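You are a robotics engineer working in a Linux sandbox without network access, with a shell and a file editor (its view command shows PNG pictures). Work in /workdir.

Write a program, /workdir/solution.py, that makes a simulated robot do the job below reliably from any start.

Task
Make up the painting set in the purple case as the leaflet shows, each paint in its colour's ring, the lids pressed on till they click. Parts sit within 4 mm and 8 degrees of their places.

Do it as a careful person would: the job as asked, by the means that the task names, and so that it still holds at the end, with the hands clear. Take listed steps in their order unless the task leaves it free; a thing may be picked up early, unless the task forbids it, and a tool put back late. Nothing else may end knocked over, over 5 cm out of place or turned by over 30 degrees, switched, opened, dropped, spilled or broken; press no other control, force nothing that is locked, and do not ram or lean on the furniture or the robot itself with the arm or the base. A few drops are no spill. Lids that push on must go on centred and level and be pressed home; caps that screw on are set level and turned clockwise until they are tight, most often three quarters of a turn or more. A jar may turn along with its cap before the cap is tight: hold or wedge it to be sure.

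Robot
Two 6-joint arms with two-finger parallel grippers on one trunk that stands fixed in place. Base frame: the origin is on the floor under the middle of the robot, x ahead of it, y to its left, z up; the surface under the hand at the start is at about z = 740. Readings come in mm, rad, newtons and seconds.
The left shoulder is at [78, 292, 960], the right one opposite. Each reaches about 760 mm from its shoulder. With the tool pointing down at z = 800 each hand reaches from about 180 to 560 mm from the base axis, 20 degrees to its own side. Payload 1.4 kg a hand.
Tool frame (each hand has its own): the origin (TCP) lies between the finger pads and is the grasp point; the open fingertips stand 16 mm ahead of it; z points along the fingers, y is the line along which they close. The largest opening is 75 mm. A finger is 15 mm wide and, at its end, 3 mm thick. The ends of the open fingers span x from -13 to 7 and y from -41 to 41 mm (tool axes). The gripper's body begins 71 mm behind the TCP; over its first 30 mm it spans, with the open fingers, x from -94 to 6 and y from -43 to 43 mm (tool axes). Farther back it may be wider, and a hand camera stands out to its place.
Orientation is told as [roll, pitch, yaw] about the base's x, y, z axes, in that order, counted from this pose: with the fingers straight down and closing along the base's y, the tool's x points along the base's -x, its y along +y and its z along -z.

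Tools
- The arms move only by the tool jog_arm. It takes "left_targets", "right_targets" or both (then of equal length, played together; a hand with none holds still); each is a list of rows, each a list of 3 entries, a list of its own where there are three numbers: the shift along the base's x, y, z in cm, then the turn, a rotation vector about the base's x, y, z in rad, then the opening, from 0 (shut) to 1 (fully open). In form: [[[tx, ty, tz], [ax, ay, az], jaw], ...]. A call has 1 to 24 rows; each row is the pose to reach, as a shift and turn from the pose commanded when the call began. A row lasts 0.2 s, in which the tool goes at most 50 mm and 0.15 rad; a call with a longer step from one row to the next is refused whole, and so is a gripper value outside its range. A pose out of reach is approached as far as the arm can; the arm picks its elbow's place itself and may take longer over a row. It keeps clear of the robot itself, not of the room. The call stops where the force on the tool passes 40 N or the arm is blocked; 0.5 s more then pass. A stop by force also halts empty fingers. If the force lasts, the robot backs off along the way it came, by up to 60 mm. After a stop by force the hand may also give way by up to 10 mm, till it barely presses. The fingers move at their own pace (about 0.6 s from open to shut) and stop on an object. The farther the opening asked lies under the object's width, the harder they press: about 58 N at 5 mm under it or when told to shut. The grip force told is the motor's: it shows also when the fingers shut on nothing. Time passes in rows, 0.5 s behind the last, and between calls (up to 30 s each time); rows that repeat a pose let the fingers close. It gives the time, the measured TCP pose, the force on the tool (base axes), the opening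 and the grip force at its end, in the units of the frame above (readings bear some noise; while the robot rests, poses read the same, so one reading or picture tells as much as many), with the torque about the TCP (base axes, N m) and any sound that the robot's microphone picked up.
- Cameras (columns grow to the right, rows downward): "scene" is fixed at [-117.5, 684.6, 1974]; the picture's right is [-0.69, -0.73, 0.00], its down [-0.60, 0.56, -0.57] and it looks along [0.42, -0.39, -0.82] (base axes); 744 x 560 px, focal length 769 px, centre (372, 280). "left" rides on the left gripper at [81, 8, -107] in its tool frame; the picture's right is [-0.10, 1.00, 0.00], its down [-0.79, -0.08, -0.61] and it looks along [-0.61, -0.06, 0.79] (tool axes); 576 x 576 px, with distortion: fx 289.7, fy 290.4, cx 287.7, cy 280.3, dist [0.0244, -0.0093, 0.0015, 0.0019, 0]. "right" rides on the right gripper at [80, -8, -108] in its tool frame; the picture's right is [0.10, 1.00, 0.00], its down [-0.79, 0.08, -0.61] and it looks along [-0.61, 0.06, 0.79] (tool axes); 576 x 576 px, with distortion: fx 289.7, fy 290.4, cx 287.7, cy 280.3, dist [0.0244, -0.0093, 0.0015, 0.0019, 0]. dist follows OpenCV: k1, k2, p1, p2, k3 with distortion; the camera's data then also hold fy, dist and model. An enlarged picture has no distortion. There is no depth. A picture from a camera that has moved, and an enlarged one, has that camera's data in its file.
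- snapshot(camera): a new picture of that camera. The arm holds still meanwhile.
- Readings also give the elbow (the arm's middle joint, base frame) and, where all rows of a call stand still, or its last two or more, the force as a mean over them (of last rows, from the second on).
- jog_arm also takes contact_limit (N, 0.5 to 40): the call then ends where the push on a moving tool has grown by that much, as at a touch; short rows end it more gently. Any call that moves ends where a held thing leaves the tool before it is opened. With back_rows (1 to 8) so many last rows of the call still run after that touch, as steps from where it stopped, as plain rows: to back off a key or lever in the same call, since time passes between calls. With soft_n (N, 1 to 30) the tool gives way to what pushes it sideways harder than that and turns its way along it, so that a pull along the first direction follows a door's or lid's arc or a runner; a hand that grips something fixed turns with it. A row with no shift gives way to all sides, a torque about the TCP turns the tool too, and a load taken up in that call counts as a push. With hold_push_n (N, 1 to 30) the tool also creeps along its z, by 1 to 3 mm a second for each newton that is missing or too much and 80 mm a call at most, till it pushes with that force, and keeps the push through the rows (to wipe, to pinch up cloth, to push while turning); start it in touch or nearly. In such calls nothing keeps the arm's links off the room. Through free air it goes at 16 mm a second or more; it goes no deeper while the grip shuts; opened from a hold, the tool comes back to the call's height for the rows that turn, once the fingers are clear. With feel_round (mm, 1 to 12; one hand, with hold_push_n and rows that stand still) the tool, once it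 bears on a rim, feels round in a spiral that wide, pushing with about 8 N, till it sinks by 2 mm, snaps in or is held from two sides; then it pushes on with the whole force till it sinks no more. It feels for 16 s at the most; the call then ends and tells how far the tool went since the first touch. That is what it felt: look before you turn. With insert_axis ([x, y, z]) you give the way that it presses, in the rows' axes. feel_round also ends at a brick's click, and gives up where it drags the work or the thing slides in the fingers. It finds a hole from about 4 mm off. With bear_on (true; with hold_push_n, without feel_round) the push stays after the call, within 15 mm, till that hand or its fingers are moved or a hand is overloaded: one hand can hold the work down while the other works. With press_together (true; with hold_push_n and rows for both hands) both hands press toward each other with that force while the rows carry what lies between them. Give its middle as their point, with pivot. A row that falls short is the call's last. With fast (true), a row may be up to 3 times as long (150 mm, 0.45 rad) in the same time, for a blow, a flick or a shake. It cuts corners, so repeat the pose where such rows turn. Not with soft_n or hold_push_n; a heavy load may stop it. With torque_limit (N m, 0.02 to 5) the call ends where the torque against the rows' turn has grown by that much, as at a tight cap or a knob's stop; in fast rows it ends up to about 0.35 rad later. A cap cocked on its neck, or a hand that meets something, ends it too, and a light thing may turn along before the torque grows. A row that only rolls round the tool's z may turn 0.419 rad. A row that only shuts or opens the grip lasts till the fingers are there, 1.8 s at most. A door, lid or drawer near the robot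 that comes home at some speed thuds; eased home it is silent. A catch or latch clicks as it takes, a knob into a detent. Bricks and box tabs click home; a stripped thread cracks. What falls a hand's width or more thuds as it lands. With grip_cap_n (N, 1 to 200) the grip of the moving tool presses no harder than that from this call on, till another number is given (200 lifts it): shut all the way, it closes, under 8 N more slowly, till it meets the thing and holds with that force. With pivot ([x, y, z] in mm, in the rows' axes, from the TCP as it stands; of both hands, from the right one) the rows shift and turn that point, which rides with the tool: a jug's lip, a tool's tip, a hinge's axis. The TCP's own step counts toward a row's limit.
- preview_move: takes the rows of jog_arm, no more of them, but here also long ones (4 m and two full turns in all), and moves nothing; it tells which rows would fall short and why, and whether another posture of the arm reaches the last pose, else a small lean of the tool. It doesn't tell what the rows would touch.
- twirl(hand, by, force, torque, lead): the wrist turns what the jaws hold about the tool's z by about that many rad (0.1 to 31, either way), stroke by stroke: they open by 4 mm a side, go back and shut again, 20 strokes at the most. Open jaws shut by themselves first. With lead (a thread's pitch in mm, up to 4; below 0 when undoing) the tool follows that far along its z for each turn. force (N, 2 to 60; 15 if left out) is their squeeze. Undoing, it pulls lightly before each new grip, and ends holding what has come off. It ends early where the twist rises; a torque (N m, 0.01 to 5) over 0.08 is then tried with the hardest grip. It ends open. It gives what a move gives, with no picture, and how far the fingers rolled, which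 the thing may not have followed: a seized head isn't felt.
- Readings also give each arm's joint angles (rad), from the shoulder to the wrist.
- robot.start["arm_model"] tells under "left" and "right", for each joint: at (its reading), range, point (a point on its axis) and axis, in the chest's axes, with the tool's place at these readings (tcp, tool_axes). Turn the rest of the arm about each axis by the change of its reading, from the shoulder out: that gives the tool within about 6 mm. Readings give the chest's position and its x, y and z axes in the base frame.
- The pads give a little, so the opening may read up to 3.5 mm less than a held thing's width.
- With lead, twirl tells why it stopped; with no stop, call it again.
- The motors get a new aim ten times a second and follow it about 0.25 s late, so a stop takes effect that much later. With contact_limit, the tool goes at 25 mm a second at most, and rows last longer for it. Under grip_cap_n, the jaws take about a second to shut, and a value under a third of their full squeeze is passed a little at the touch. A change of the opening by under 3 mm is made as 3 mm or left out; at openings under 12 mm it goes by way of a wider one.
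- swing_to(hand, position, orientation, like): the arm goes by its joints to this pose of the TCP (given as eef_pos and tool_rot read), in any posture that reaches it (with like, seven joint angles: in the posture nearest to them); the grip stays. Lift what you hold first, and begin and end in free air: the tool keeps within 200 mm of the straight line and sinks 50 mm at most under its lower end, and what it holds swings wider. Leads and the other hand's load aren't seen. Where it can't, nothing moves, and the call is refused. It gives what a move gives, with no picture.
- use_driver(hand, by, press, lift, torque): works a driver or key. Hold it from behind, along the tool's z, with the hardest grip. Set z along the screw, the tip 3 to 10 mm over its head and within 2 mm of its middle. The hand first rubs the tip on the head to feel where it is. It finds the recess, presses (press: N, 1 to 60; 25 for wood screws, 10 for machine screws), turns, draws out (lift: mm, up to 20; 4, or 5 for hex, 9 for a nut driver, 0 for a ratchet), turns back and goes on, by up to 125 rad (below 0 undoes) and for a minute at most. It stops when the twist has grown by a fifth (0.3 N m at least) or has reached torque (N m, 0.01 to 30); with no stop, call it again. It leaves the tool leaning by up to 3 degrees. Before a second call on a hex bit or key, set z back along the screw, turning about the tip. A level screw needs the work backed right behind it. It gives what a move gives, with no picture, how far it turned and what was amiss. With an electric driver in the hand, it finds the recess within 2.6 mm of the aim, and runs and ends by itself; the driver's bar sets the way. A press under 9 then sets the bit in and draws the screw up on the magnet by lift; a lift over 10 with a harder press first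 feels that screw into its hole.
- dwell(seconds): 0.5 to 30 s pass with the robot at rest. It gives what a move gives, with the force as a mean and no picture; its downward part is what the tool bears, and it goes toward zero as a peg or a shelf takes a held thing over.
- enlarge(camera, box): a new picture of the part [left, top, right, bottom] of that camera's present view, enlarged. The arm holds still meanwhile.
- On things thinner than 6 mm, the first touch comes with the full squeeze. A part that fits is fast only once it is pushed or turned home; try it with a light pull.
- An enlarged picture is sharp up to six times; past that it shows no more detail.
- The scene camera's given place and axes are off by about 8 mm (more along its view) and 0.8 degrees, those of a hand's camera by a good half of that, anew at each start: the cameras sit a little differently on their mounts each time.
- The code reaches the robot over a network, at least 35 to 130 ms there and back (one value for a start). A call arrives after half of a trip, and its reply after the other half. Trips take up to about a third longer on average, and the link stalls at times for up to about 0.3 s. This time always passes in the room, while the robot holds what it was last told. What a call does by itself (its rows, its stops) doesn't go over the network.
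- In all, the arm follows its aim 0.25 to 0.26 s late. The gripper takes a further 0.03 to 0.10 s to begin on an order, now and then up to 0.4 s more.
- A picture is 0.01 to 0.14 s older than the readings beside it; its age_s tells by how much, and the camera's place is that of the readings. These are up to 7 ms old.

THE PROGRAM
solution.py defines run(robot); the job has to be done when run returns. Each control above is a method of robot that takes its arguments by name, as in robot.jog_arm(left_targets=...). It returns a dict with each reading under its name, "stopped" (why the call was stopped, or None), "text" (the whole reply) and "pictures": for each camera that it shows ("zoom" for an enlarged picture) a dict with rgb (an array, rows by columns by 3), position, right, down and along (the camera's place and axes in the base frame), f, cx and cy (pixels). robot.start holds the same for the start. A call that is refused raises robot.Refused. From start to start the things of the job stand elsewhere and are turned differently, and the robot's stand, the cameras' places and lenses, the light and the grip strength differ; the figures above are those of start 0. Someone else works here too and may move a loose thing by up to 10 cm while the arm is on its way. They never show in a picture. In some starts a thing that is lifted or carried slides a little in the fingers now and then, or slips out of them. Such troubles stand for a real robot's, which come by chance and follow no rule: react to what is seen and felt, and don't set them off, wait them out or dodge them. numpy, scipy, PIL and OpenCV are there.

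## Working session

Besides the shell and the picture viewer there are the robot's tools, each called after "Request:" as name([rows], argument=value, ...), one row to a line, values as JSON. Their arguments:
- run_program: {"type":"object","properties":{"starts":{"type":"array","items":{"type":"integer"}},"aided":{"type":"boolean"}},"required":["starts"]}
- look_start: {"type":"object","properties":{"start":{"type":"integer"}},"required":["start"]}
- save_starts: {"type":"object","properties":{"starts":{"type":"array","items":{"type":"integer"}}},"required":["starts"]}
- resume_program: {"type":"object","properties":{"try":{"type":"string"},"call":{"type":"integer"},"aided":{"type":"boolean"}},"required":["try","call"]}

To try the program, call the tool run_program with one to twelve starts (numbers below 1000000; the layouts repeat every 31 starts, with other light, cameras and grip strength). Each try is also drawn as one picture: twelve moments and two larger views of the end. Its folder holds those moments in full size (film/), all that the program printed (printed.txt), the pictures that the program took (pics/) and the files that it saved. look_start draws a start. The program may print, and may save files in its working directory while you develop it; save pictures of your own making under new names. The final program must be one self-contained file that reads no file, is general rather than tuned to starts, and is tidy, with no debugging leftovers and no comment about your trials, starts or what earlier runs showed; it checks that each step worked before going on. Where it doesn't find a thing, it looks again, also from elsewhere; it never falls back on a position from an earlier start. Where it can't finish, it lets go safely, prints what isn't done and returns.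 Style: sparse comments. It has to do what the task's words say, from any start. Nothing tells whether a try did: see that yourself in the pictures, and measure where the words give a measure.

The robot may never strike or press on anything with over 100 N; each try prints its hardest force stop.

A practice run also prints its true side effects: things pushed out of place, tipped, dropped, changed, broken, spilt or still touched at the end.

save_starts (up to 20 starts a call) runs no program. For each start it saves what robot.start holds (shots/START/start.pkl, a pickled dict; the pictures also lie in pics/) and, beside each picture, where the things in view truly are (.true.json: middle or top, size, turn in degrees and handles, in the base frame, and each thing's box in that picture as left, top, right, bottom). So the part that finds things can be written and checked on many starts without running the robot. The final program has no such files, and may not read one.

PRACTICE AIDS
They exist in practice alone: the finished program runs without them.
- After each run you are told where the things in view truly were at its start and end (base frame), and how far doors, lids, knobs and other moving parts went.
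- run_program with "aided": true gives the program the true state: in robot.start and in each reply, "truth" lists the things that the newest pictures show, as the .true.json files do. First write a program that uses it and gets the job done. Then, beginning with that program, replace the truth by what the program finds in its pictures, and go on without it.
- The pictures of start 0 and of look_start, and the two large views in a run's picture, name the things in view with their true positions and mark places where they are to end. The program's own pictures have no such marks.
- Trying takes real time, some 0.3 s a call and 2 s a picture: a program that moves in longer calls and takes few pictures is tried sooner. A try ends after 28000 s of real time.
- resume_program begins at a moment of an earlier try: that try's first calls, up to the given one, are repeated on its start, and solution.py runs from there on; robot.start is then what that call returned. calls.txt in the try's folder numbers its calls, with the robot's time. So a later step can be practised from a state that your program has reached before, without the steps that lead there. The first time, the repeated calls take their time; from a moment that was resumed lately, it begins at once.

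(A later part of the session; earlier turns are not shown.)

```bash
cd /workdir && cat src/60_sight.py
```

```text
def body_points(model):
    return np.r_[lifted(model.rim[::2], 0), lifted(model.rim[::2], model.height)]


def in_frame(T, mm, deg):
    """A prior whose spreads are given along the axes of T."""
    M = np.kron(np.eye(2), T[:3, :3])
    return M @ stiffness(mm, deg) @ M.T


class Sight:
    """Keeps the calibration and the world up to date from pictures."""

    def __init__(self, rig, world):
        self.rig, self.cal, self.world = rig, rig.cal, world

    def mask(self, view, cam, bodies):
        """Hides (model, pose) pairs in a copy of the view."""
        view = copy.copy(view)
        view.hidden = view.hidden.copy()
        for model, T in bodies:
            P = apply(T, body_points(model))
            depth = (P - cam[:3, 3]) @ cam[:3, 2]
            if depth.min() > 10:
                view.hide(view.project(cam, P), 1.0 * view.f / depth.mean())
        return view

    def before(self, view, cam, part, T):
        """Hides what stands between the camera and a part at T."""
        view = copy.copy(view)
        view.hidden = view.hidden.copy()
        limit = (T[:3, 3] - cam[:3, 3]) @ cam[:3, 2] - 15
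        top = vec(*np.mgrid[-160:160:33j, -104:104:21j], RIM).reshape(-1, 3)
        for P in [apply(self.cal.case(), top)] + [apply(S, body_points(model)) for model, S in self.bodies(part)]:
            depth = (P - cam[:3, 3]) @ cam[:3, 2]
            P = P[(depth > 10) & (depth < limit)]
            if len(P) > 2 and P[:, 2].max() > T[2, 3]:
                view.hide(view.project(cam, P), 8)
        return view

    def bodies(self, without=None):
        return [(p.model, self.world.pose_of(p)) for p in self.world.parts if p is not without]

    def case_corners(self, margin=25):
        return apply(self.cal.case(), [[x * (160 + margin), y * (104 + margin), FOAM] for x in (-1, 1) for y in (-1, 1)])

    def case(self, view, bodies=(), rough=False):
        """The case's pose as it shows in this view, or None."""
        filled = [p.place for p in self.world.parts if p.place]
        cam = self.cal.camera(view)
        view = self.mask(view, cam, bodies)
        eye = inv(self.cal.case()) @ cam
        if rough:
            eye = align_case_roughly(view, eye, stiffness(20, 4))
        eye, information, good, share = align_case(view, eye, stiffness(10, 3), filled)
        if good < 25 or share < (0.6 if good < 60 else 0.4):
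            note("no case", view.name, good, share)  # dev
            return None
        noise = stiffness(0.05, 0.01) if view.name == "scene" else stiffness(0.5, 0.15)
        surprise = self.cal.learn(view.name, lambda x: inv(self.cal.case(x)) @ self.cal.camera(view, x), eye,
                                  information, noise)
        cam = self.cal.camera(view)
        eye = align_case(view, inv(self.cal.case()) @ cam, stiffness(1.0, 0.25), filled, (4, 3), eye)[0]
        note("case", view.name, good, share, surprise)  # dev
        return cam @ inv(eye)

    def fingers(self, view):
        mount, information = align_fingers(view, self.cal.mount(view.name), (12, 8, 4, 3))
        if information is None:
            return False
        self.cal.learn(view.name, lambda x: self.cal.mount(view.name, x), mount, information, stiffness(0.4, 0.15))
        return True

    def fit_at(self, view, xy, choices, span):
        """The best fit round a spot, at any height that the part may lie at there, or None."""
        model, cam = choices[0][0], self.cal.camera(view)
        prior = FAR_OFF if view.name == "scene" else ASKEW if self.world.on_case(xy, 20) or model.name == "brush" else LYING
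        best = None
        for z in self.world.grounds(model, xy):
            fit = best_fit(view, cam, np.r_[xy, z], choices, span, prior)
            if fit and (best is None or fit.share > best.share + 0.1):
                best = fit
        return best

    def closer(self, view, fit):
        """The same thing, told from its likes in an enlarged picture, or None."""
        view = self.rig.look_at(view.name, apply(fit.pose, body_points(fit.model) * [3, 3, 1]))
        choices = [(fit.model, yaw_of(fit.pose))] if fit.model.name == "brush" else UPRIGHTS
        closer = self.fit_at(view, fit.pose[:2, 3], choices, 16)
        note("closer", fit.model.name, fit.pose[:3, 3], fit.share, closer and (closer.model.name, closer.share))  # dev
        return closer

    def scan(self, view, low, high):
        """Takes in the parts that show on the table between two corners."""
        world = self.world

        def skip(P):
            return world.on_case(P, 6) or world.behind_leaflet(P) > 0

        for fit in detect(view, self.cal.camera(view), low, high, skip, self.fit_at):
            known = any(norm(p.xy - fit.pose[:2, 3]) < 20 for p in world.loose(fit.model.name))
            fit = fit if known or view.name == "scene" else self.closer(view, fit)
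            if fit and not skip(fit.pose[:3, 3]):
                world.absorb(fit)
        note("scan", view.name, "lost", [p.model.name for p in world.lost()])  # dev

    def seek(self, view, part, xy):
        """Looks for one part all round a spot, also on the case and among other things."""
        world, model, eye = self.world, part.model, self.cal.camera(view)[:3, 3]
        for place in world.places(model.name) * (model.name != "lid"):
            if self.seated(view, model, place, 0.65):
                part.pose, part.place = self.cal.case() @ home(model, place), place
                return
        known = [unit(apply(T, UP * m.height) - eye) for m, T in self.bodies() if m is model or m.name not in PAINTS]
        spots = [xy + d for d in itertools.product(np.arange(-150, 151, 50), repeat=2)]
        fits = [self.fit_at(view, spot, turns_of(model), 30) for spot in spots if world.behind_leaflet(spot) < 0]
        fits = [f for f in fits if f and f.model is model]
        for fit in sorted(fits, key=lambda f: -f.share):
            ray = apply(fit.pose, UP * model.height) - eye
            if all(norm(unit(ray) - k) * norm(ray) > 12 for k in known):
                known.append(unit(ray))
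                fit = self.closer(view, fit)
                if fit and fit.model is model:
                    world.put(part, fit.pose)
                    return

    def lying(self, view, part, span=22):
        """The part's pose where it is thought to lie, or None."""
        model, cam = part.model, self.cal.camera(view)
        choices = [(model, yaw_of(part.pose) + a * DEG) for a in ((0, -9, 9) if model.symmetry else (0,))]
        free = self.fit_at(view, part.xy, choices, span)
        if free is None and model.name in FIGURES:
            free = self.fit_at(view, part.xy, turns_of(model), span)
            free = free if free and free.share > 0.8 else None
        if free is None:
            free = Fit(view.about(cam, part.pose[:3, 3], 70), cam, model, part.pose, LYING, (7, 4, 2.5, 1.5, 1))
            if free.share < 0.7:
                return None
        T = level(free.pose, self.world.ground(model, free.pose))
        fit = Fit(view.about(cam, T[:3, 3], 70), cam, model, T, stiffness([15, 15, 1.5], [0.5, 0.5, 15]), (1.5, 1, 1),
                  free.pose)
        fit = (fit if fit.share > free.share - 0.2 else free).sharpen(view, cam)
        note("lying", model.name, between(part.pose, fit.pose)[:3], fit.pose[2, 3], fit.share, free.share, fit.shown)  # dev
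        show(view, cam, fit)  # dev
        return fit.pose if fit.share > 0.5 else None

    def confirm(self, view, model, T, prior):
        """The pose of a part that is expected at T, or None."""
        cam = self.cal.camera(view)
        fits = [Fit(view, cam, model, T, prior, reaches).sharpen(view, cam) for reaches in ((1,), (3, 2, 1.5, 1))]
        fit = max(fits, key=lambda f: f.crisp + 0.15 * f.share)
        note("confirm", model.name, between(T, fit.pose)[:3], between(T, fit.pose)[3:] / DEG, fit.share, fit.crisp, fit.shown)  # dev
        show(view, cam, fit)  # dev
        return fit.pose if fit.share + fit.crisp > 0.9 else None

    def in_jaws(self, view, part):
        """The pose of the part between the open fingers, or None."""
        view = self.before(view, self.cal.camera(view), part, part.pose)
        T = self.confirm(view, part.model, part.pose, stiffness([2.5, 2.5, 1], [1, 1, 2]))
        return self.lying(view, part, 12) if T is None else T

    def under_lid(self, view, T, lid):
        """The pose of a lid at T, moved to where its pot shows; `lid` is where the held lid is."""
        pot = raised(T, FLOOR - LID_ON)
        colour = min(PAINTS, key=lambda c: norm(apply(self.cal.case(), [*PAINTS[c], 0])[:2] - T[:2, 3]))
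        view = self.mask(view, self.cal.camera(view), [(MODELS["lid"], lid)])
        seen = self.confirm(view, Sunk(MODELS[colour], FOAM - FLOOR + 1), pot, stiffness([1.2, 1.2, 0.7], 0.3))
        return T if seen is None else pose((seen - pot)[:3, 3]) @ T

    def in_hand(self, view, part, held):
        """The part's pose in the tool's frame, looked for about `held`, or None."""
        model, cam = part.model, self.cal.camera(view)
        tool = cam @ inv(self.cal.mount(view.name))
        guess = tool @ held
        view = self.before(view, cam, part, guess)
        near, straight, wide = [in_frame(tool, *s) for s in (([2, 1, 2], [1, 2.5, 2]), ([8, 1, 8], [0.3, 0.3, 1]),
                                                             ([10, 1.5, 10], [3, 15, 8]))]
        fits = [Fit(view, cam, model, guess, prior, reaches).sharpen(view, cam, near)
                for prior, reaches in ((near, (1,)), (straight, (2.5, 1.5, 1)), (near, (2.5, 1.5, 1, 1)))]
        slid = []
        for x, z, pitch in itertools.product((0, -5, 5), (0, -5, 5, 10), (0, -12, 12)):
            start = nudged(guess, np.r_[tool[:3, :3] @ [x, 0, z], tool[:3, 1] * pitch * DEG])
            slid += [Fit(view, cam, model, start, prior, (4, 2.5, 1.5, 1)) for prior in (wide, straight)[:1 + (x == 0)]]
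        for fit in sorted(slid, key=lambda f: -f.share):
            if len(fits) < 8 and all(norm(between(f.pose, fit.pose) * [1, 1, 1, 25, 25, 25]) > 1.2 for f in fits):
                fits.append(fit.sharpen(view, cam, wide))

        def merit(fit):
            x = between(guess, fit.pose)
            return fit.crisp + 0.15 * fit.share - 0.03 * np.log1p(x @ near @ x)

        best = max(fits, key=merit)
        note("in hand", between(guess, best.pose)[:3], between(guess, best.pose)[3:] / DEG, best.share, best.crisp, fits.index(best))  # dev
        show(view, cam, best)  # dev
        return inv(tool) @ best.pose if best.share + best.crisp > 0.8 else None

    def seated(self, view, model, place, least=0.4):
        """Whether such a part shows in this place, by its outline and the colour of its top."""
        cam, T = self.cal.camera(view), self.cal.case() @ home(model, place)
        if model.name == "brush":
            fit, top = self.bedded(view, cam, T), 1.0
        else:
            shown = model if model.name == "lid" else Sunk(model, FOAM - FLOOR + 1)
            fit = Fit(view, cam, shown, T, stiffness([1.5, 1.5, 0.7], 2), (2.5, 1.5, 1))
            hue, rim = model.layers[-1]
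            u = view.project(cam, apply(T, rim * [0.5, 0.5, 1]))
            top = (hue_maps(sample(view.log, u[None]), view.white)[hue] * view.shows(u)).mean()
        off = between(T, fit.pose)
        note("seated", model.name, off[:3], off[3:] / DEG, fit.share, fit.shown, top)  # dev
        show(view, cam, fit)  # dev
        return min(fit.share, (1 + top) / 2) > least and norm(off[:3]) < 3.5

    @staticmethod
    def bedded(view, cam, T):
        """The best fit of a brush that lies in its slot at T, or with either end up on the foam."""
        shown, prior = Sunk(MODELS["brush"], 4.7), in_frame(T, [0.7, 1.5, 0.5], [0.5, 1, 0.3])
        fits = [Fit(view, cam, shown, T @ pose((0, 4 * up, 4 * abs(up)), rx(3.7 * up * DEG)), prior, (2.5, 1.5, 1))
                for up in (0, 1, -1)]
        return max(fits, key=lambda f: f.sharpen(view, cam).crisp + 0.3 * f.share + 0.06 * (f is fits[0]))
```

```bash
cd /workdir && cat src/70_job.py
```

```text
STEPS = (list(FIGURES), ["brush"], list(PAINTS), ["lid"])
GRIP = 25.0
HOVER, POISE = 45.0, 12.0
# How a part is edged in: its tip in degrees, mm short of the wall, and the pushes to the wall and down in N.
EDGING = {"brush": (3.0, 3.5, 0.8, 0.6), "lid": (11.0, -2.5, -0.6, 1.2), "other": (9.0, 2.5, 1.0, 0.7)}
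# Row by row: mm below the mouth, and the shares of these four.
STROKE = np.array([[0.5, 1, 1, 0, 0], [0.5, 1, 1, 0, 0.6], [0.5, 1, 1, 0, 1], [0.7, 1, 0.6, 0.3, 1], [1, 1, 0.2, 0.7, 1],
                   [1, 1, 0, 1, 1], [1, 1, 0, 1, 1], [1.5, 0.8, 0, 1, 1], [2, 0.55, 0, 1, 1], [3, 0.3, 0, 0.8, 1],
                   [5, 0.1, 0, 0.5, 1], [8, 0, 0, 0.2, 0.8], [9, 0, 0, 0, 0.6]])
# Try by try: mm by which to aim beyond the place, as distance is what the camera judges worst.
BEYOND = (0, -1.5, 0, 1.5, -3, 3)


def ready(hand):
    return pose((320, 300 * SIDE[hand], 930), attitude(0, 10 * DEG))


def mouth(model):
    """How far above its end a part meets its place."""
    return 9.5 if model.name == "lid" else FOAM - FLOOR


def tipped(T, u, shift, degrees):
    """T shifted along the level direction u, with its edge on that side tipped down."""
    return nudged(T, np.r_[shift * u, degrees * DEG * np.cross(UP, u)])


def succeeds(label, action, *arguments):
    try:
        action(*arguments)
    except Setback as setback:
        print(f"{label}: {setback}")
        note("SETBACK", label, str(setback)[:30])  # dev
        return False
    return True


class Job:
    """One arm works at a time; `held` is the pose in its tool frame of what it holds."""

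    def __init__(self, robot):
        self.rig = Rig(robot)
        self.cal = self.rig.cal
        self.world = World(self.cal)
        self.sight = Sight(self.rig, self.world)
        self.planner = Planner(self.world)
        self.hand, self.held, self.first_case = None, None, None

    # Getting about

    def use(self, hand):
        """Brings this arm out over the table, or none, and the other out of its way."""
        if self.hand not in (None, hand):
            self.travel(ready(self.hand))
            self.rig.go(self.hand, PARKED)
            self.hand = None
        if hand != self.hand:
            self.hand = hand
            self.rig.go(hand, self.cal.joints(hand, ready(hand))[0])

    def stations(self, T, part=None, jaw=0.0):
        """The way up, across and down to a tool pose, no higher than needed."""
        hand, here = self.hand, self.rig.tool(self.hand)
        P = self.planner.points(hand, np.eye(4), max(self.rig.opening(hand), jaw))
        if part:
            P = np.r_[P, apply(self.held, body_points(part.model))]
        H = cv2.dilate(self.world.heights(part), disc(6))
        for detour, z in itertools.product((False, True), np.arange(TABLE + 20, TABLE + 200, 7.0)):
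            tops = [raised(S, max(z - S[2, 3], 0)) for S in (here, T)]
            if detour:
                tops.insert(1, sweep(hand, *tops, 3)[1])
                tops[1][0, 3] = 380
            way = np.concatenate([sweep(hand, A, B, 40) for A, B in zip(tops, tops[1:])])
            if self.world.clearance(H, apply(self.cal.tool(hand, self.rig.joints(hand, way)), P)).min() > 14:
                break
        return tops[int(tops[0][2, 3] < here[2, 3] + 1):] + [T] * int(tops[-1][2, 3] > T[2, 3] + 1)

    def travel(self, T, rest=0):
        self.rig.move(self.hand, *self.stations(T, jaw=75), jaw=75, rest=rest)

    def rise(self, height, jaw=None):
        rig, hand = self.rig, self.hand
        rig.play(hand, np.r_[[rig.sent(hand)] * 2, rig.route(hand, [raised(rig.tool(hand), height)], 15)], jaw)

    # Looking

    def close_up(self, model, T, margin=1.5):
        return self.rig.look_at(self.hand, apply(T, body_points(model) * [margin, margin, 1]))

    def vantage(self, hand, xy, distance, heading, tilt):
        """A tool pose within reach from which a spot shows clear of the fingers, or None."""
        target, mount = np.r_[xy, TABLE], self.cal.mount(hand)
        d, H = target - root(hand), self.world.heights()
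        for f, lean, more in itertools.product((1, 0.7, 0.4), (0, 12, -12, 24, -24, -36, -48), (0, 40)):
            R = attitude(np.arctan2(d[1], d[0]) + heading * f * DEG, (tilt + lean) * DEG)
            T = pose(target - R @ apply(mount, (distance + more) * unit(np.array([0, -0.42, 1]))), R)
            q, spare = self.cal.joints(hand, T)
            free = T[2, 3] > TABLE + 110 and self.world.clearance(H, self.planner.points(hand, T, 75.0)) > 40
            eye = (T @ mount)[:3, 3]
            free &= norm((T[:3, 3] - root(hand))[:2]) > 200 and eye[0] > 140
            free &= not behind_platform(eye, target - [45, 0, 0] - eye)
            if free and spare > 12 and (abs(q - (LOW + HIGH) / 2) < (HIGH - LOW) / 2 - 0.03).all():
                return T
        return None

    def overlook(self, xy, heading=0):
        """A picture of a spot from a hand above it, or None."""
        for hand in sorted(SIDE, key=lambda h: norm(root(h)[:2] - xy) - 200 * (h == self.hand)):
            T = self.vantage(hand, xy, 300, heading, 15)
            if T is not None:
                self.use(hand)
                self.travel(T, rest=4)
                return self.rig.look(hand)
        return None

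    def spot_case(self, view):
        """Looks for the case anywhere in a view."""
        T = view and find_case(view, self.cal.camera(view))
        if T is None:
            return False
        self.cal.x[40:] = T[0, 3], T[1, 3], yaw_of(T)
        self.cal.loosen_case(40)
        closer = self.rig.look_at(view.name, self.sight.case_corners())
        return self.sight.case(closer, self.sight.bodies(), rough=True) is not None

    def locate_case(self):
        self.use(None)
        if not (self.spot_case(self.rig.look("scene")) or
                any(self.spot_case(self.overlook(np.array([420.0, y]))) for y in (0, 200, -200))):
            raise Setback("the case was not found")

    def calibrate(self, hand):
        self.use(hand)
        fingers = 0
        for heading, tilt, distance in ((0, 20, 360), (70, 10, 300), (35, 45, 330), (-35, 45, 330), (-70, 10, 300)):
            T = self.vantage(hand, self.cal.case()[:2, 3], distance, heading, tilt)
            if T is not None:
                self.rig.move(hand, T, rest=4)
                view = self.rig.look(hand)
                if self.sight.case(view, rough=True) is None:
                    self.spot_case(view)
                fingers += fingers < 2 and self.sight.fingers(view)

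    def survey(self):
        """Looks over the table with the scene camera, tile by tile."""
        self.use(None)
        world, size = self.world, np.array([240.0, 440.0])
        lows = [np.array([x, y]) for x in 130 + size[0] * np.arange(3) for y in -610 + size[1] * np.arange(3)]
        views = [self.rig.look_at("scene", rectangle(-55, size[0] + 55, -55, size[1] + 55) + [*low, TABLE]) for low in lows]
        world.seen[:] = False
        for view in views + [self.rig.look("scene")] * (world.leaflet is None):
            world.chart(view, self.cal.camera(view))
        if world.leaflet is None:
            world.find_leaflet()
        for view, low in zip(views, lows):
            self.sight.scan(view, low - 70, low + size + 70)

    def look_for(self, part, xy, heading=0):
        view = self.overlook(xy, heading)
        if view:
            self.world.chart(view, self.cal.camera(view))
            self.sight.scan(view, xy - 230, xy + 230)
            if part.pose is None:
                self.sight.seek(view, part, xy)
        return part.pose is not None

    def search(self, part):
        """Looks where the part was last, then from afar, then all over the table and on the case."""
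        world, case = self.world, self.cal.case()[:2, 3]
        if part.near is not None:
            if self.look_for(part, part.near) or self.look_for(part, part.near, 45):
                return
            self.survey()
        spots = vec(*np.meshgrid((220, 390, 560, 730), np.arange(-600, 601, 150))).reshape(-1, 2)
        spots = list(spots[world.behind_leaflet(spots) < 0])
        while spots and part.pose is None:
            spots.sort(key=lambda xy: world.unseen(xy) / 10 - norm(xy - (case if part.near is None else part.near)))
            self.look_for(part, spots.pop())
        if part.pose is None and not self.look_for(part, case):
            part.setbacks += 2
            raise Setback("it was not found")

    def in_place(self, parts):
        """Those of the parts that show in their places, from one side or another."""
        seen = []
        for heading in (0, 50, -50):
            view = len(seen) < len(parts) and self.overlook(self.cal.case()[:2, 3], heading)
            if view and (self.sight.case(view, self.sight.bodies()) is not None or self.spot_case(view)):
                seen += [p for p in parts if p not in seen and self.sight.seated(view, p.model, p.place)]
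        return seen

    # Taking

    def plan(self, part, before=None):
        move = self.planner.plan(part, self.world.places(part.model.name), self.hand, before)
        if move is None:
            raise Setback("there is no way to take it")
        note("PLAN", part.model.name, part.xy, move.hand, np.arccos(-move.grasp[2, 2]) / DEG, move.place, move.cost)  # dev
        return move

    def approach(self, part):
        """Brings the open hand over the part and sights it there till it is seen at rest; gives the move to make."""
        move = self.plan(part)
        for _ in range(5):
            self.use(move.hand)
            first, hover, jaw = part.xy, raised(part.pose @ move.grasp, HOVER), max(move.opening, 50)
            if not self.rig.arrive(move.hand, *self.stations(hover, jaw=jaw), jaw=jaw):
                part.tried.append(hover[:3, :3])
                move = self.plan(part)
                continue
            for margin in (3.0, 2.0, 2.0):
                last, T = part.pose, self.sight.lying(self.close_up(part.model, part.pose, margin), part)
                if T is None:
                    part.tried.append(hover[:3, :3])
                    raise Setback("it is not where it was")
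                self.world.put(part, T)
                if margin < 3 and norm(between(last, part.pose)[:2]) < 2.5:
                    break
            else:
                continue
            move = self.plan(part, move if norm(part.xy - first) < 20 else None)
            off = between(hover, raised(part.pose @ move.grasp, HOVER))
            if move.hand == self.hand and norm(off[:3]) < 12 and norm(off[3:]) < 6 * DEG:
                return move
        raise Setback("the hand does not come to rest over it")

    def descend(self, part, move, top=HOVER):
        """Comes down from the hover, and does so again while the hand is seen to be off its mark."""
        rig, hand, rows = self.rig, self.hand, np.zeros((0, 6))
        for _ in range(3):
            T = part.pose @ move.grasp
            rig.play(hand, np.r_[rows, rig.descent(hand, T, top)], move.opening)
            seen = self.sight.in_jaws(self.close_up(part.model, part.pose), part)
            part.pose, tool = part.pose if seen is None else level(seen), rig.tool(hand)
            off = between(tool, part.pose @ move.grasp)
            across = off[:3] @ tool[:3, 1]
            note("around", off[:3], across, off[3:] / DEG, "miss", between(tool, T)[:3], rig.miss[:3])  # dev
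            amiss = norm((off[:3] - across * tool[:3, 1]) * [1, 1, 1.3])
            if amiss < 2.6 and abs(across) < 4 and norm(off[3:]) < 7 * DEG:
                break
            if norm(off[:3]) > 25 or norm(off[3:]) > 30 * DEG:
                raise Setback("it is not between the fingers")
            rig.miss[:3] += 0.8 * between(tool, T)[:3].clip(-6, 6)
            top, rows = 30, rig.route(hand, [raised(tool, 30)], 15)

    def pick(self, part, move):
        """Grips the part, and does so again higher up where the fingers would meet the foam too soon."""
        rig, hand = self.rig, self.hand
        for left in (2, 1, 0):
            rig.grip(hand, GRIP)
            note("gripped", rig.opening(hand), move.width, rig.state[hand + "_gripper_force"])  # dev
            if not -5 < rig.opening(hand) - move.width < 4:
                raise Setback("the fingers missed it")
            self.held = inv(rig.tool(hand)) @ part.pose
            self.held[1, 3] = inv(move.grasp)[1, 3]
            self.sight_hold(part)
            lack = self.lack_of_room(part) if move.place and left else 0
            if lack <= 0:
                return
            note("REGRIP", part.model.name, lack)  # dev
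            part.pose = level(rig.tool(hand) @ self.held, part.pose[2, 3])
            self.held, move.grasp = None, raised(move.grasp, min(0.7 * lack + 1.2, 4))
            self.rise(30, move.opening)
            self.descend(part, move, 30)

    def lack_of_room(self, part):
        """By how many mm the fingers sit too low on the held part to take it far enough into its hole."""
        if part.model.name in COUNTS:
            return 0.0
        return mouth(part.model) - short_of_home(part.model) - finger_room(self.held, self.rig.opening(self.hand))

    def sight_hold(self, part):
        """Takes note of how the part sits in the fingers; gives the picture, or None where it does not show."""
        view = self.close_up(part.model, self.rig.tool(self.hand) @ self.held)
        held = self.sight.in_hand(view, part, self.held)
        if held is None:
            return None
        self.held = held
        return view

    def drag(self, part, move):
        """Draws the part along in short strokes, for as long as it is seen to follow."""
        rig, hand = self.rig, self.hand
        T, first = raised(part.pose @ move.grasp, -move.GAP), part.pose
        for stroke in range(3):
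            way = move.STROKE * (stroke + np.array([[0, 0, 0, 0, 0.15, 0.5, 0.85, 1, 1]]).T)
            bear = move.FORCE * (0.4 * (way > 0) * move.pull - UP)
            bear[:2] *= 1 if stroke else np.array([[0], [0.5]])
            q = rig.joints(hand, pose(rig.miss[:3] + way * move.pull) @ T)
            rig.play(hand, rig.led(q + rig.push(hand, q, (0, 0, 16), bear)))
            part.pose = led = pose((rig.tool(hand) - T)[:3, 3] * [1, 1, 0]) @ first
            seen = self.sight.in_jaws(self.close_up(part.model, part.pose, 2), part)
            note("DRAG", part.model.name, "tool", (rig.tool(hand) - T)[:3, 3], "part", None if seen is None else between(first, seen) * [1, 1, 1, 57, 57, 57])  # dev
            if seen is not None:
                part.pose = level(seen, first[2, 3])
            if seen is None or norm(between(led, seen)[:2]) > 7:
                break
        self.rise(40)
        if between(first, part.pose)[:3] @ move.pull < 5:
            raise Setback("it does not follow the fingertips")

    # Placing

    def carry(self, part, T):
        self.rig.arrive(self.hand, *self.stations(T @ inv(self.held), part), step=35)

    def release(self):
        self.held = None
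        self.rise(40, self.rig.opening(self.hand) + RELEASE)

    def set_down(self, part, goal):
        rig, hand = self.rig, self.hand
        self.carry(part, raised(goal, 20))
        if self.sight_hold(part) is None and rig.opening(hand) < 5:
            raise Setback("it has left the fingers")
        rig.play(hand, rig.descent(hand, raised(goal, -3) @ inv(self.held), 23))
        part.pose = flat(*(rig.tool(hand) @ self.held)[:2, 3], yaw_of(goal), goal[2, 3])
        self.release()

    def low_side(self, part, move, tip, attempt):
        """The level direction, square to the grip, in which the part's leading edge is to lie, and its tip."""
        top, maps = raised(self.cal.case() @ move.goal, mouth(part.model)), self.planner.maps(part)
        ahead = unit(np.cross((top @ inv(self.held))[:3, 1], UP))
        sides = np.array([ahead, -ahead])
        # Pushes are to undo the case's drift; a brush leads with its handle, as the bristles would climb the wall.
        bias = sides @ (self.cal.case() - self.first_case)[:3, 3] / 10
        bias[(sides @ top[:3, 1] > 0) & (part.model.name == "brush")] = np.inf
        for tip in (tip, tip / 2, 0):
            T = np.array([raised(tipped(top, u, 0, tip), 2) for u in sides]) @ inv(self.held)
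            costs = self.planner.strain(self.hand, T, move.width, maps, -1) + bias
            note("sides", costs)  # dev
            if np.isfinite(costs).any():
                return sides[costs.argsort()[attempt // 2 % 2 if costs.max() < 20 else 0]], tip
        raise Setback("its place is out of reach with this hold")

    def poise(self, part, move, offset):
        """Holds the part over its place, at `offset` of the mouth; gives the mouth's pose as it shows from there."""
        rig, hand, model = self.rig, self.hand, part.model
        top, from_above = raised(move.goal, mouth(model)), False
        for left in (2, 1, 0):
            self.carry(part, offset(self.cal.case() @ top))
            view = self.sight_hold(part)
            if view is None:
                raise Setback("it does not show in the fingers")
            now = rig.tool(hand) @ self.held
            self.cal.loosen_case(0 if from_above else 1)
            case = self.sight.case(rig.look(hand), self.sight.bodies(part) + [(model, now)])
            if case is None and left and not from_above:
                from_above = True
                self.sight_from_above(part)
                continue
            case = self.cal.case() if case is None else case
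            off = between(now, offset(case @ top))
            if norm(off[:3]) < 7 and norm(off[3:]) < 6 * DEG:
                break
        note("poise", off[:3], off[3:] / DEG, "miss", rig.miss[:3])  # dev
        end = self.sight.under_lid(view, case @ move.goal, now) if model.name == "lid" else case @ move.goal
        return raised(end, mouth(model))

    def sight_from_above(self, part):
        """Rises and finds the case anew, where it does not show from low over it."""
        rig, hand = self.rig, self.hand
        rig.arrive(hand, raised(rig.tool(hand), 60))
        self.cal.loosen_case(3)
        if self.sight.case(rig.look(hand), self.sight.bodies(part) + [(part.model, rig.tool(hand) @ self.held)]) is None:
            if not any(self.spot_case(rig.look(name)) for name in ("scene", hand)):
                raise Setback("the case is not where it was")

    def edge_in(self, part, move, attempt, aside):
        """One try: dips the leading edge, slides it to the wall and levels the part as it sinks.

        Aims `aside` mm along the grip. Gives where the part has got to from the mouth of its place."""
        rig, hand, model = self.rig, self.hand, part.model
        tip, short, across, down = EDGING.get(model.name, EDGING["other"])
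        u, tip = self.low_side(part, move, tip, attempt)
        top = self.poise(part, move, lambda T: raised(tipped(T, u, -short, tip), POISE))
        grip = rig.tool(hand)[:3, 1]
        goal = pose(aside * grip + BEYOND[attempt] * np.cross(grip, UP)) @ top
        # A nearly straight arm cannot level the part all the way.
        least = np.clip((10 - self.cal.joints(hand, goal @ inv(self.held))[1]) / 3.5, 0, 3)
        T = np.array([raised(tipped(goal, u, -short * s, max(tip * t, least)), -depth) for depth, t, s, _, _ in STROKE])
        T = T @ inv(self.held)
        q = rig.joints(hand, pose(rig.miss[:3]) @ T)
        q = q + rig.push(hand, q, self.held[:3, 3], across * STROKE[:, 3:4] * u - down * STROKE[:, 4:] * UP)
        succeeds(model.name, rig.play, hand, np.r_[rig.descent(hand, T[0], POISE + STROKE[0, 0]), rig.led(q)])
        end = between(top, rig.tool(hand) @ self.held)
        note("EDGE", model.name, "u", u[:2], "end", end[:3], end[3:] / DEG)  # dev
        return end[:3]

    def press(self, force):
        """Bears straight down on the held lid."""
        rig, hand = self.rig, self.hand
        bear = rig.push(hand, rig.q(hand), self.held[:3, 3], -force * UP)
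        rows = rig.sent(hand) + np.array([0, 0, 0.3, 0.6, 0.85, 1, 1, 0.6, 0.25, 0])[:, None] * bear
        note("PRESS", force)  # dev
        rig.play(hand, rows, 0, grip_cap_n=200)

    def insert(self, part, move):
        rig, lid, clicks = self.rig, part.model.name == "lid", self.rig.clicks
        aside = 0.0
        for attempt in range(len(BEYOND)):
            end = self.edge_in(part, move, attempt, aside)
            sunk, aside = end[2] < -3.2, np.clip(aside - 0.6 * end @ rig.tool(self.hand)[:3, 1], -3, 3)
            for force in (22, 28, 34) if lid and sunk else ():
                if rig.clicks == clicks:
                    succeeds("lid", self.press, force)
            if rig.clicks > clicks if lid else sunk:
                break
            if self.lack_of_room(part) > 1.5:
                raise Setback("the fingers sit too low on it")
        else:
            raise Setback("it does not go home")
        part.pose, part.place = self.cal.case() @ move.goal, move.place
        self.release()
        view = rig.look(self.hand)
        self.cal.loosen_case(2)
        self.sight.case(view, self.sight.bodies())
        if not (self.sight.seated(view, part.model, part.place) or lid or self.in_place([part])):
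            part.lose()
            raise Setback("it does not show in its place")

    # The job

    def transfer(self, part):
        """Takes the part to its place, or a stage nearer to it."""
        move = self.approach(part)
        part.tried.append((part.pose @ move.grasp)[:3, :3])
        self.descend(part, move)
        if isinstance(move, Drag):
            self.drag(part, move)
        elif move.place:
            self.pick(part, move)
            self.insert(part, move)
        else:
            self.pick(part, move)
            self.set_down(part, move.goal)
        part.tried.pop()

    def recover(self, part=None):
        """Lifts the hand clear and puts back what it still holds; the part is then to be looked for."""
        rig, hand = self.rig, self.hand
        if hand:
            self.rise(40, rig.opening(hand) + RELEASE if self.held is None else 0)
        if self.held is not None and rig.opening(hand) < 5:
            part.pose, self.held = level(rig.tool(hand) @ self.held), None
        if self.held is not None:
            self.set_down(part, self.planner.refuge(hand, part, self.held))
            self.locate_case()
        if part and not part.place:
            part.lose()

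    def urgency(self, part):
        """Missing parts come first, then far ones, while the case is low, then those beside the arm in use."""
        if part.pose is None:
            return -(part.setbacks // 3), np.inf
        return -(part.setbacks // 3), part.range * 10 if part.range > 640 else SIDE[self.hand or "left"] * part.xy[1]

    def work(self, part):
        if not succeeds(part.model.name, self.search if part.pose is None else self.transfer, part):
            part.setbacks += 1
            any(succeeds(part.model.name, self.recover, part) for _ in range(3))
            self.held = None

    def step(self, names):
        for _ in range(60):
            todo = [p for p in self.world.kit if p.model.name in names and not p.place and p.setbacks < 6]
            todo = [p for p in todo if self.world.places(p.model.name)]
            if todo:
                self.work(max(todo, key=self.urgency))

    def prepare(self):
        self.recover()
        for hand in SIDE:
            self.rig.go(hand, PARKED)
        self.hand = None
        self.locate_case()
        for hand in SIDE:
            self.calibrate(hand)
        self.first_case = self.cal.case()
        self.survey()
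        for part in self.world.kit:
            if part.pose is None:
                self.work(part)

    def review(self):
        """Looks the set over; what does not show in its place is to be done again."""
        lidded = [p.place for p in self.world.parts if p.model.name == "lid"]
        parts = [p for p in self.world.parts if p.place and not (p.model.name in PAINTS and p.place in lidded)]
        amiss = set(parts) - set(self.in_place(parts))
        for part in amiss:
            if part.model.name != "lid":
                part.lose()
        if amiss:
            raise Setback("not seen in place: " + ", ".join(p.model.name for p in amiss))

    def run(self):
        if any(succeeds("start", self.prepare) for _ in range(3)):
            for _ in range(2):
                for names in STEPS:
                    self.step(names)
                if succeeds("review", self.review):
                    break
        any(succeeds("end", self.use, None) for _ in range(3))
        undone = [p.model.name for p in self.world.kit if not p.place]
        print("Not done: " + ", ".join(undone) if undone else "The set is made up.")


def run(robot):
    Job(robot).run()
```

```bash
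cd /workdir && cat dev/ga.py dev/rp.py dev/q1.py dev/ed_.py dev/head.py dev/tail.py; ls; ls runs 2>/dev/null | tail -30
```

```text
"""ga.py PREFIX..: the frame's offset against the truth, beside the tools' offsets from their readings"""
import sys,re; sys.path.insert(0,'/workdir/dev')
from rp import *
rows=[]
for p in sys.argv[1:]:
  for d in sorted(glob.glob('/workdir/runs/'+p+'*')):
    R=Run(d.split('/')[-1]); f=R.fits[0]; c=R.cal(f['n'])
    t=[x for n in sorted(R.L) if n<f['n'] for x in R.L[n]['r'].get('truth') or [] if 'case' in x['name']][0]
    g=np.r_[c.x[40:42]-t['centre'][:2],wrap(c.x[42]-t['yaw']*DEG)/DEG]
    G=c.case()@inv(flat(*t['centre'][:2],t['yaw']*DEG)); near=apply(G,[180,0,740])-[180,0,740]
    e=[]
    for h in SIDE:
        for T in (pose((284,300*SIDE[h],990),attitude(0,0)),pose((420,200*SIDE[h],780),attitude(0,0))):
            q=inverse(h,T)[0]; e.append((inv(G)@c.tool(h,q))[:3,3]-T[:3,3])
    rows.append(np.r_[g,near[:2],np.ravel(e)])
    print(d[-11:],'gauge',g,'near',near[:2],'true-read L',e[0],e[1],'R',e[2],e[3])
rows=np.array(rows); print(rows.mean(0)); print(rows.std(0))
"""Replay helpers."""
import sys,glob,pickle; sys.path.insert(0,'/workdir/dev')
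from core import *; import core; from rec import *; from mont import mont; from common import *
np.set_printoptions(suppress=True,precision=1,linewidth=190)
def rd(r,h): return pose(r[h+'_eef_pos'],Rotation.from_euler('xyz',r[h+'_tool_rot']).as_matrix()@DOWN)
def qq(r,h): return np.delete(r[h+'_joint angles'],2)
class Run:
    def __init__(s,name):
        s.d=sorted(glob.glob('/workdir/runs/'+name+'*'))[0]; s.all=load(s.d); s.L={l['n']:l for l in s.all if 'call' in l}
        last={}
        for n in sorted(s.L):
            r=s.L[n]['r']; last.update({k:v for k,v in r.items() if k.startswith(('left','right'))}); r.update(last)
        s.fits=[l for l in s.all if l.get('tag')=='fit']
        n=int(s.d.split('start')[-1]); import json
        j=lambda h:json.load(open(f'{s.d}/pics/000_{h}.json'))
        s.mounts={}
        for l in s.L.values():
            if l['call']=='enlarge' and l['kw']['camera'] in SIDE and l['kw']['camera'] not in s.mounts and l['kw']['box'][2]-l['kw']['box'][0]>570:
                h=l['kw']['camera']; s.mounts[h]=inv(rd(l['r'],h))@given_pose(l['r']['pictures']['zoom'])
    def cal(s,n):
        c=Calibration(s.mounts); f=min(s.fits,key=lambda f:abs(f['n']-n)); c.x=f['x'].copy(); return c
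    def view(s,n,cal=None):
        l=s.L[n]; h=l['kw']['camera']; v=View(pic(l),h)
        if h in SIDE: v.q,v.opening=qq(l['r'],h),l['r'][h+'_opening']; hide_gripper(v,(cal or s.cal(n)).mount(h),1.5)
        return v
def aims(R):
    """n -> (hand, list of commanded poses of the rows)"""
    A={}; out={}
    for n in sorted(R.L):
        l=R.L[n]; kw=l['kw']; r=l['r']
        if l['call']=='swing_to':
            h=kw['hand']; A[h]=pose(kw['position'],Rotation.from_euler('xyz',kw['orientation']).as_matrix()@DOWN); out[n]=(h,[A[h]])
        elif l['call']=='jog_arm':
            h='left' if 'left_targets' in kw else 'right'
            if h not in A: continue
            Ts=[nudged(A[h],np.r_[np.array(a)*10,b]) for a,b,c in kw[h+'_targets']]; out[n]=(h,Ts)
            A[h]=rd(r,h) if r['stopped'] else Ts[-1]
    return out
import sys,time; sys.path.insert(0,'dev')
from p1 import *; from common import *
def mk(s):
    st=start(s); rd=lambda h:pose(st[h+'_eef_pos'],Rotation.from_euler('xyz',st[h+'_tool_rot']).as_matrix()@DOWN)
    cal=Calibration({h:inv(rd(h))@given_pose(st['pictures'][h]) for h in SIDE}); TR=truth(s); t=TR[0]; cal.x[40:]=*t['centre'][:2],t['yaw']*DEG
    W=World(cal); v=View(st['pictures']['scene'],'scene'); case=cal.case()
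    eye=align_case_roughly(v,inv(case)@v.given,stiffness(15,1.5)); eye=align_case(v,eye,stiffness(10,1),reaches=(4,3,2))[0]
    W.chart(v,case@eye); W.find_leaflet()
    x0=min(t['centre'][0] for t in TR)-45; W.green[:]=(W.grid[...,0]>x0)&(abs(W.grid[...,1]-60)<640); W.dark[:]=0; W.mat[:]=0; cal.x[[6,23]]=float(__import__('os').environ.get('BX',0)); cal.x[[3,20]]=cal.x[6]/240
    for t in TR[1:]:
        m=MODELS[kind(t['name'])]; yaw=t['yaw']*DEG
        if m.name=='brush': yaw=np.pi+wrap(yaw-np.pi,np.pi)
        p=W.lost(m.name)[0]; p.pose=flat(*t['centre'][:2],yaw,t['foot_top_z'][0])
        W.put(p,p.pose)
    return W
if __name__=='__main__':
  G={}
  for s in map(int,sys.argv[1:]):
    W=mk(s); P=Planner(W); P.grasps=G; t0=time.time(); out=[]; hand=None
    far=lambda p:-min(norm(p.xy-root(h)[:2]) for h in SIDE)
    for names in (list(FIGURES),['brush'],list(PAINTS),['lid']):
        for p in sorted([p for n in names for p in W.loose(n)],key=far):
            name=p.model.name; txt=name[:4]+':'
            for k in range(5):
                places=[q for q in (SLOTS if name=='brush' else PAINTS if name=='lid' else [name]) if not any(o.place==q and o.model is p.model for o in W.parts)]
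                m=P.plan(p,places,hand)
                if m is None: txt+='FAIL'; break
                hand=m.hand; txt+=f"{hand[0]}{np.arccos(-m.grasp[2,2])/DEG:.0f}"+(f"({m.cost:.0f})" if k==0 else '')
                if m.place: p.place=m.place; break
                D=isinstance(m,Drag); p.pose=pose(39*m.pull)@p.pose if D else m.goal; txt+='D' if D else 't'
            if len(txt)>13 or 'FAIL' in txt: out.append(txt)
    print(s,'L' if W.leaflet is not None else '-',round(time.time()-t0),' '.join(out),flush=True)
def sub(f,a,b,n=1):
    s=open('/workdir/src/'+f).read()
    assert s.count(a)>=1,(f,a)
    assert n==0 or s.count(a)==n,(f,a,s.count(a))
    open('/workdir/src/'+f,'w').write(s.replace(a,b))
def cut(f,a,b,new):
    """replace from the start of a up to the start of b"""
    s=open('/workdir/src/'+f).read()
    assert s.count(a)==1,(f,a,s.count(a))
    i=s.index(a); j=s.index(b,i+1) if b else len(s)
    open('/workdir/src/'+f,'w').write(s[:i]+new+s[j:])
import sys as _sys; _sys.path.insert(0,'/workdir/dev')
from rec import Rec as _Rec
import numpy as _np
_np.set_printoptions(suppress=True,precision=1,linewidth=190)
_R=[None]; _IMS=[]
def note(*a):
    r=_R[0]
    a=[f"[{r.n if r else 0}]"]+[f"{x:.2f}" if isinstance(x,(float,_np.floating)) else x for x in a]
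    if r:
        with open('notes.txt','a') as f: print(*a,file=f)
    if not r or a[1] in ('SETBACK','clock'): print(*a,flush=True)
def show(v,cam,f,size=75,px=240):
    r=_R[0]
    c=v.project(cam,f.pose[:3,3]+[0,0,8]); s=v.f/((f.pose[:3,3]-cam[:3,3])@cam[:3,2])*size/px*(2 if f.model.name=='brush' else 1)
    g=np.arange(px)-px/2; im=sample(v.rgb,c+s*vec(*np.meshgrid(g,g)))
    eye=inv(f.pose)@cam
    for P,col in((f.points,(255,0,0)),(v.project(eye,f.model.edges(eye[:3,3])[0]),(0,0,255))):
        for u in P: cv2.circle(im,tuple(((((u-c)/s+px/2)*16).clip(-9999,99999)).round().astype(int)),12,col,-1,cv2.LINE_AA,4)
    cv2.putText(im,f'{r.n if r else 0} {f.model.name} {f.share:.2f} {f.shown:.2f}',(3,12),0,.45,(255,255,0))
    if r: cv2.imwrite(f'fit_{r.n:04d}.jpg',im[...,::-1]); r.note(tag='fit',name=f.model.name,pose=f.pose,cam=cam,share=f.share,case=r.job.cal.case(),x=r.job.cal.x,held=r.job.held)
    else: _IMS.append(im)
def run(robot):
    robot=_R[0]=_Rec(robot); robot.job=Job(robot)
    try: robot.job.run()
    finally: note('clock',robot.job.rig.state['clock'])
cache
dev
pics
runs
shots
solution.py
src
start0
030_start11
030_start24
030_start29
030_start30
030_start32
030_start33
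030_start39
030_start41
030_start43
030_start52
030_start57
030_start59
031_start39
032_start43
033_start39
034_start43
035_start39
036_start43
037_start24
037_start39
037_start43
037_start52
037_start57
037_start59
037_start62
037_start67
037_start69
037_start72
037_start75
037_start78
```

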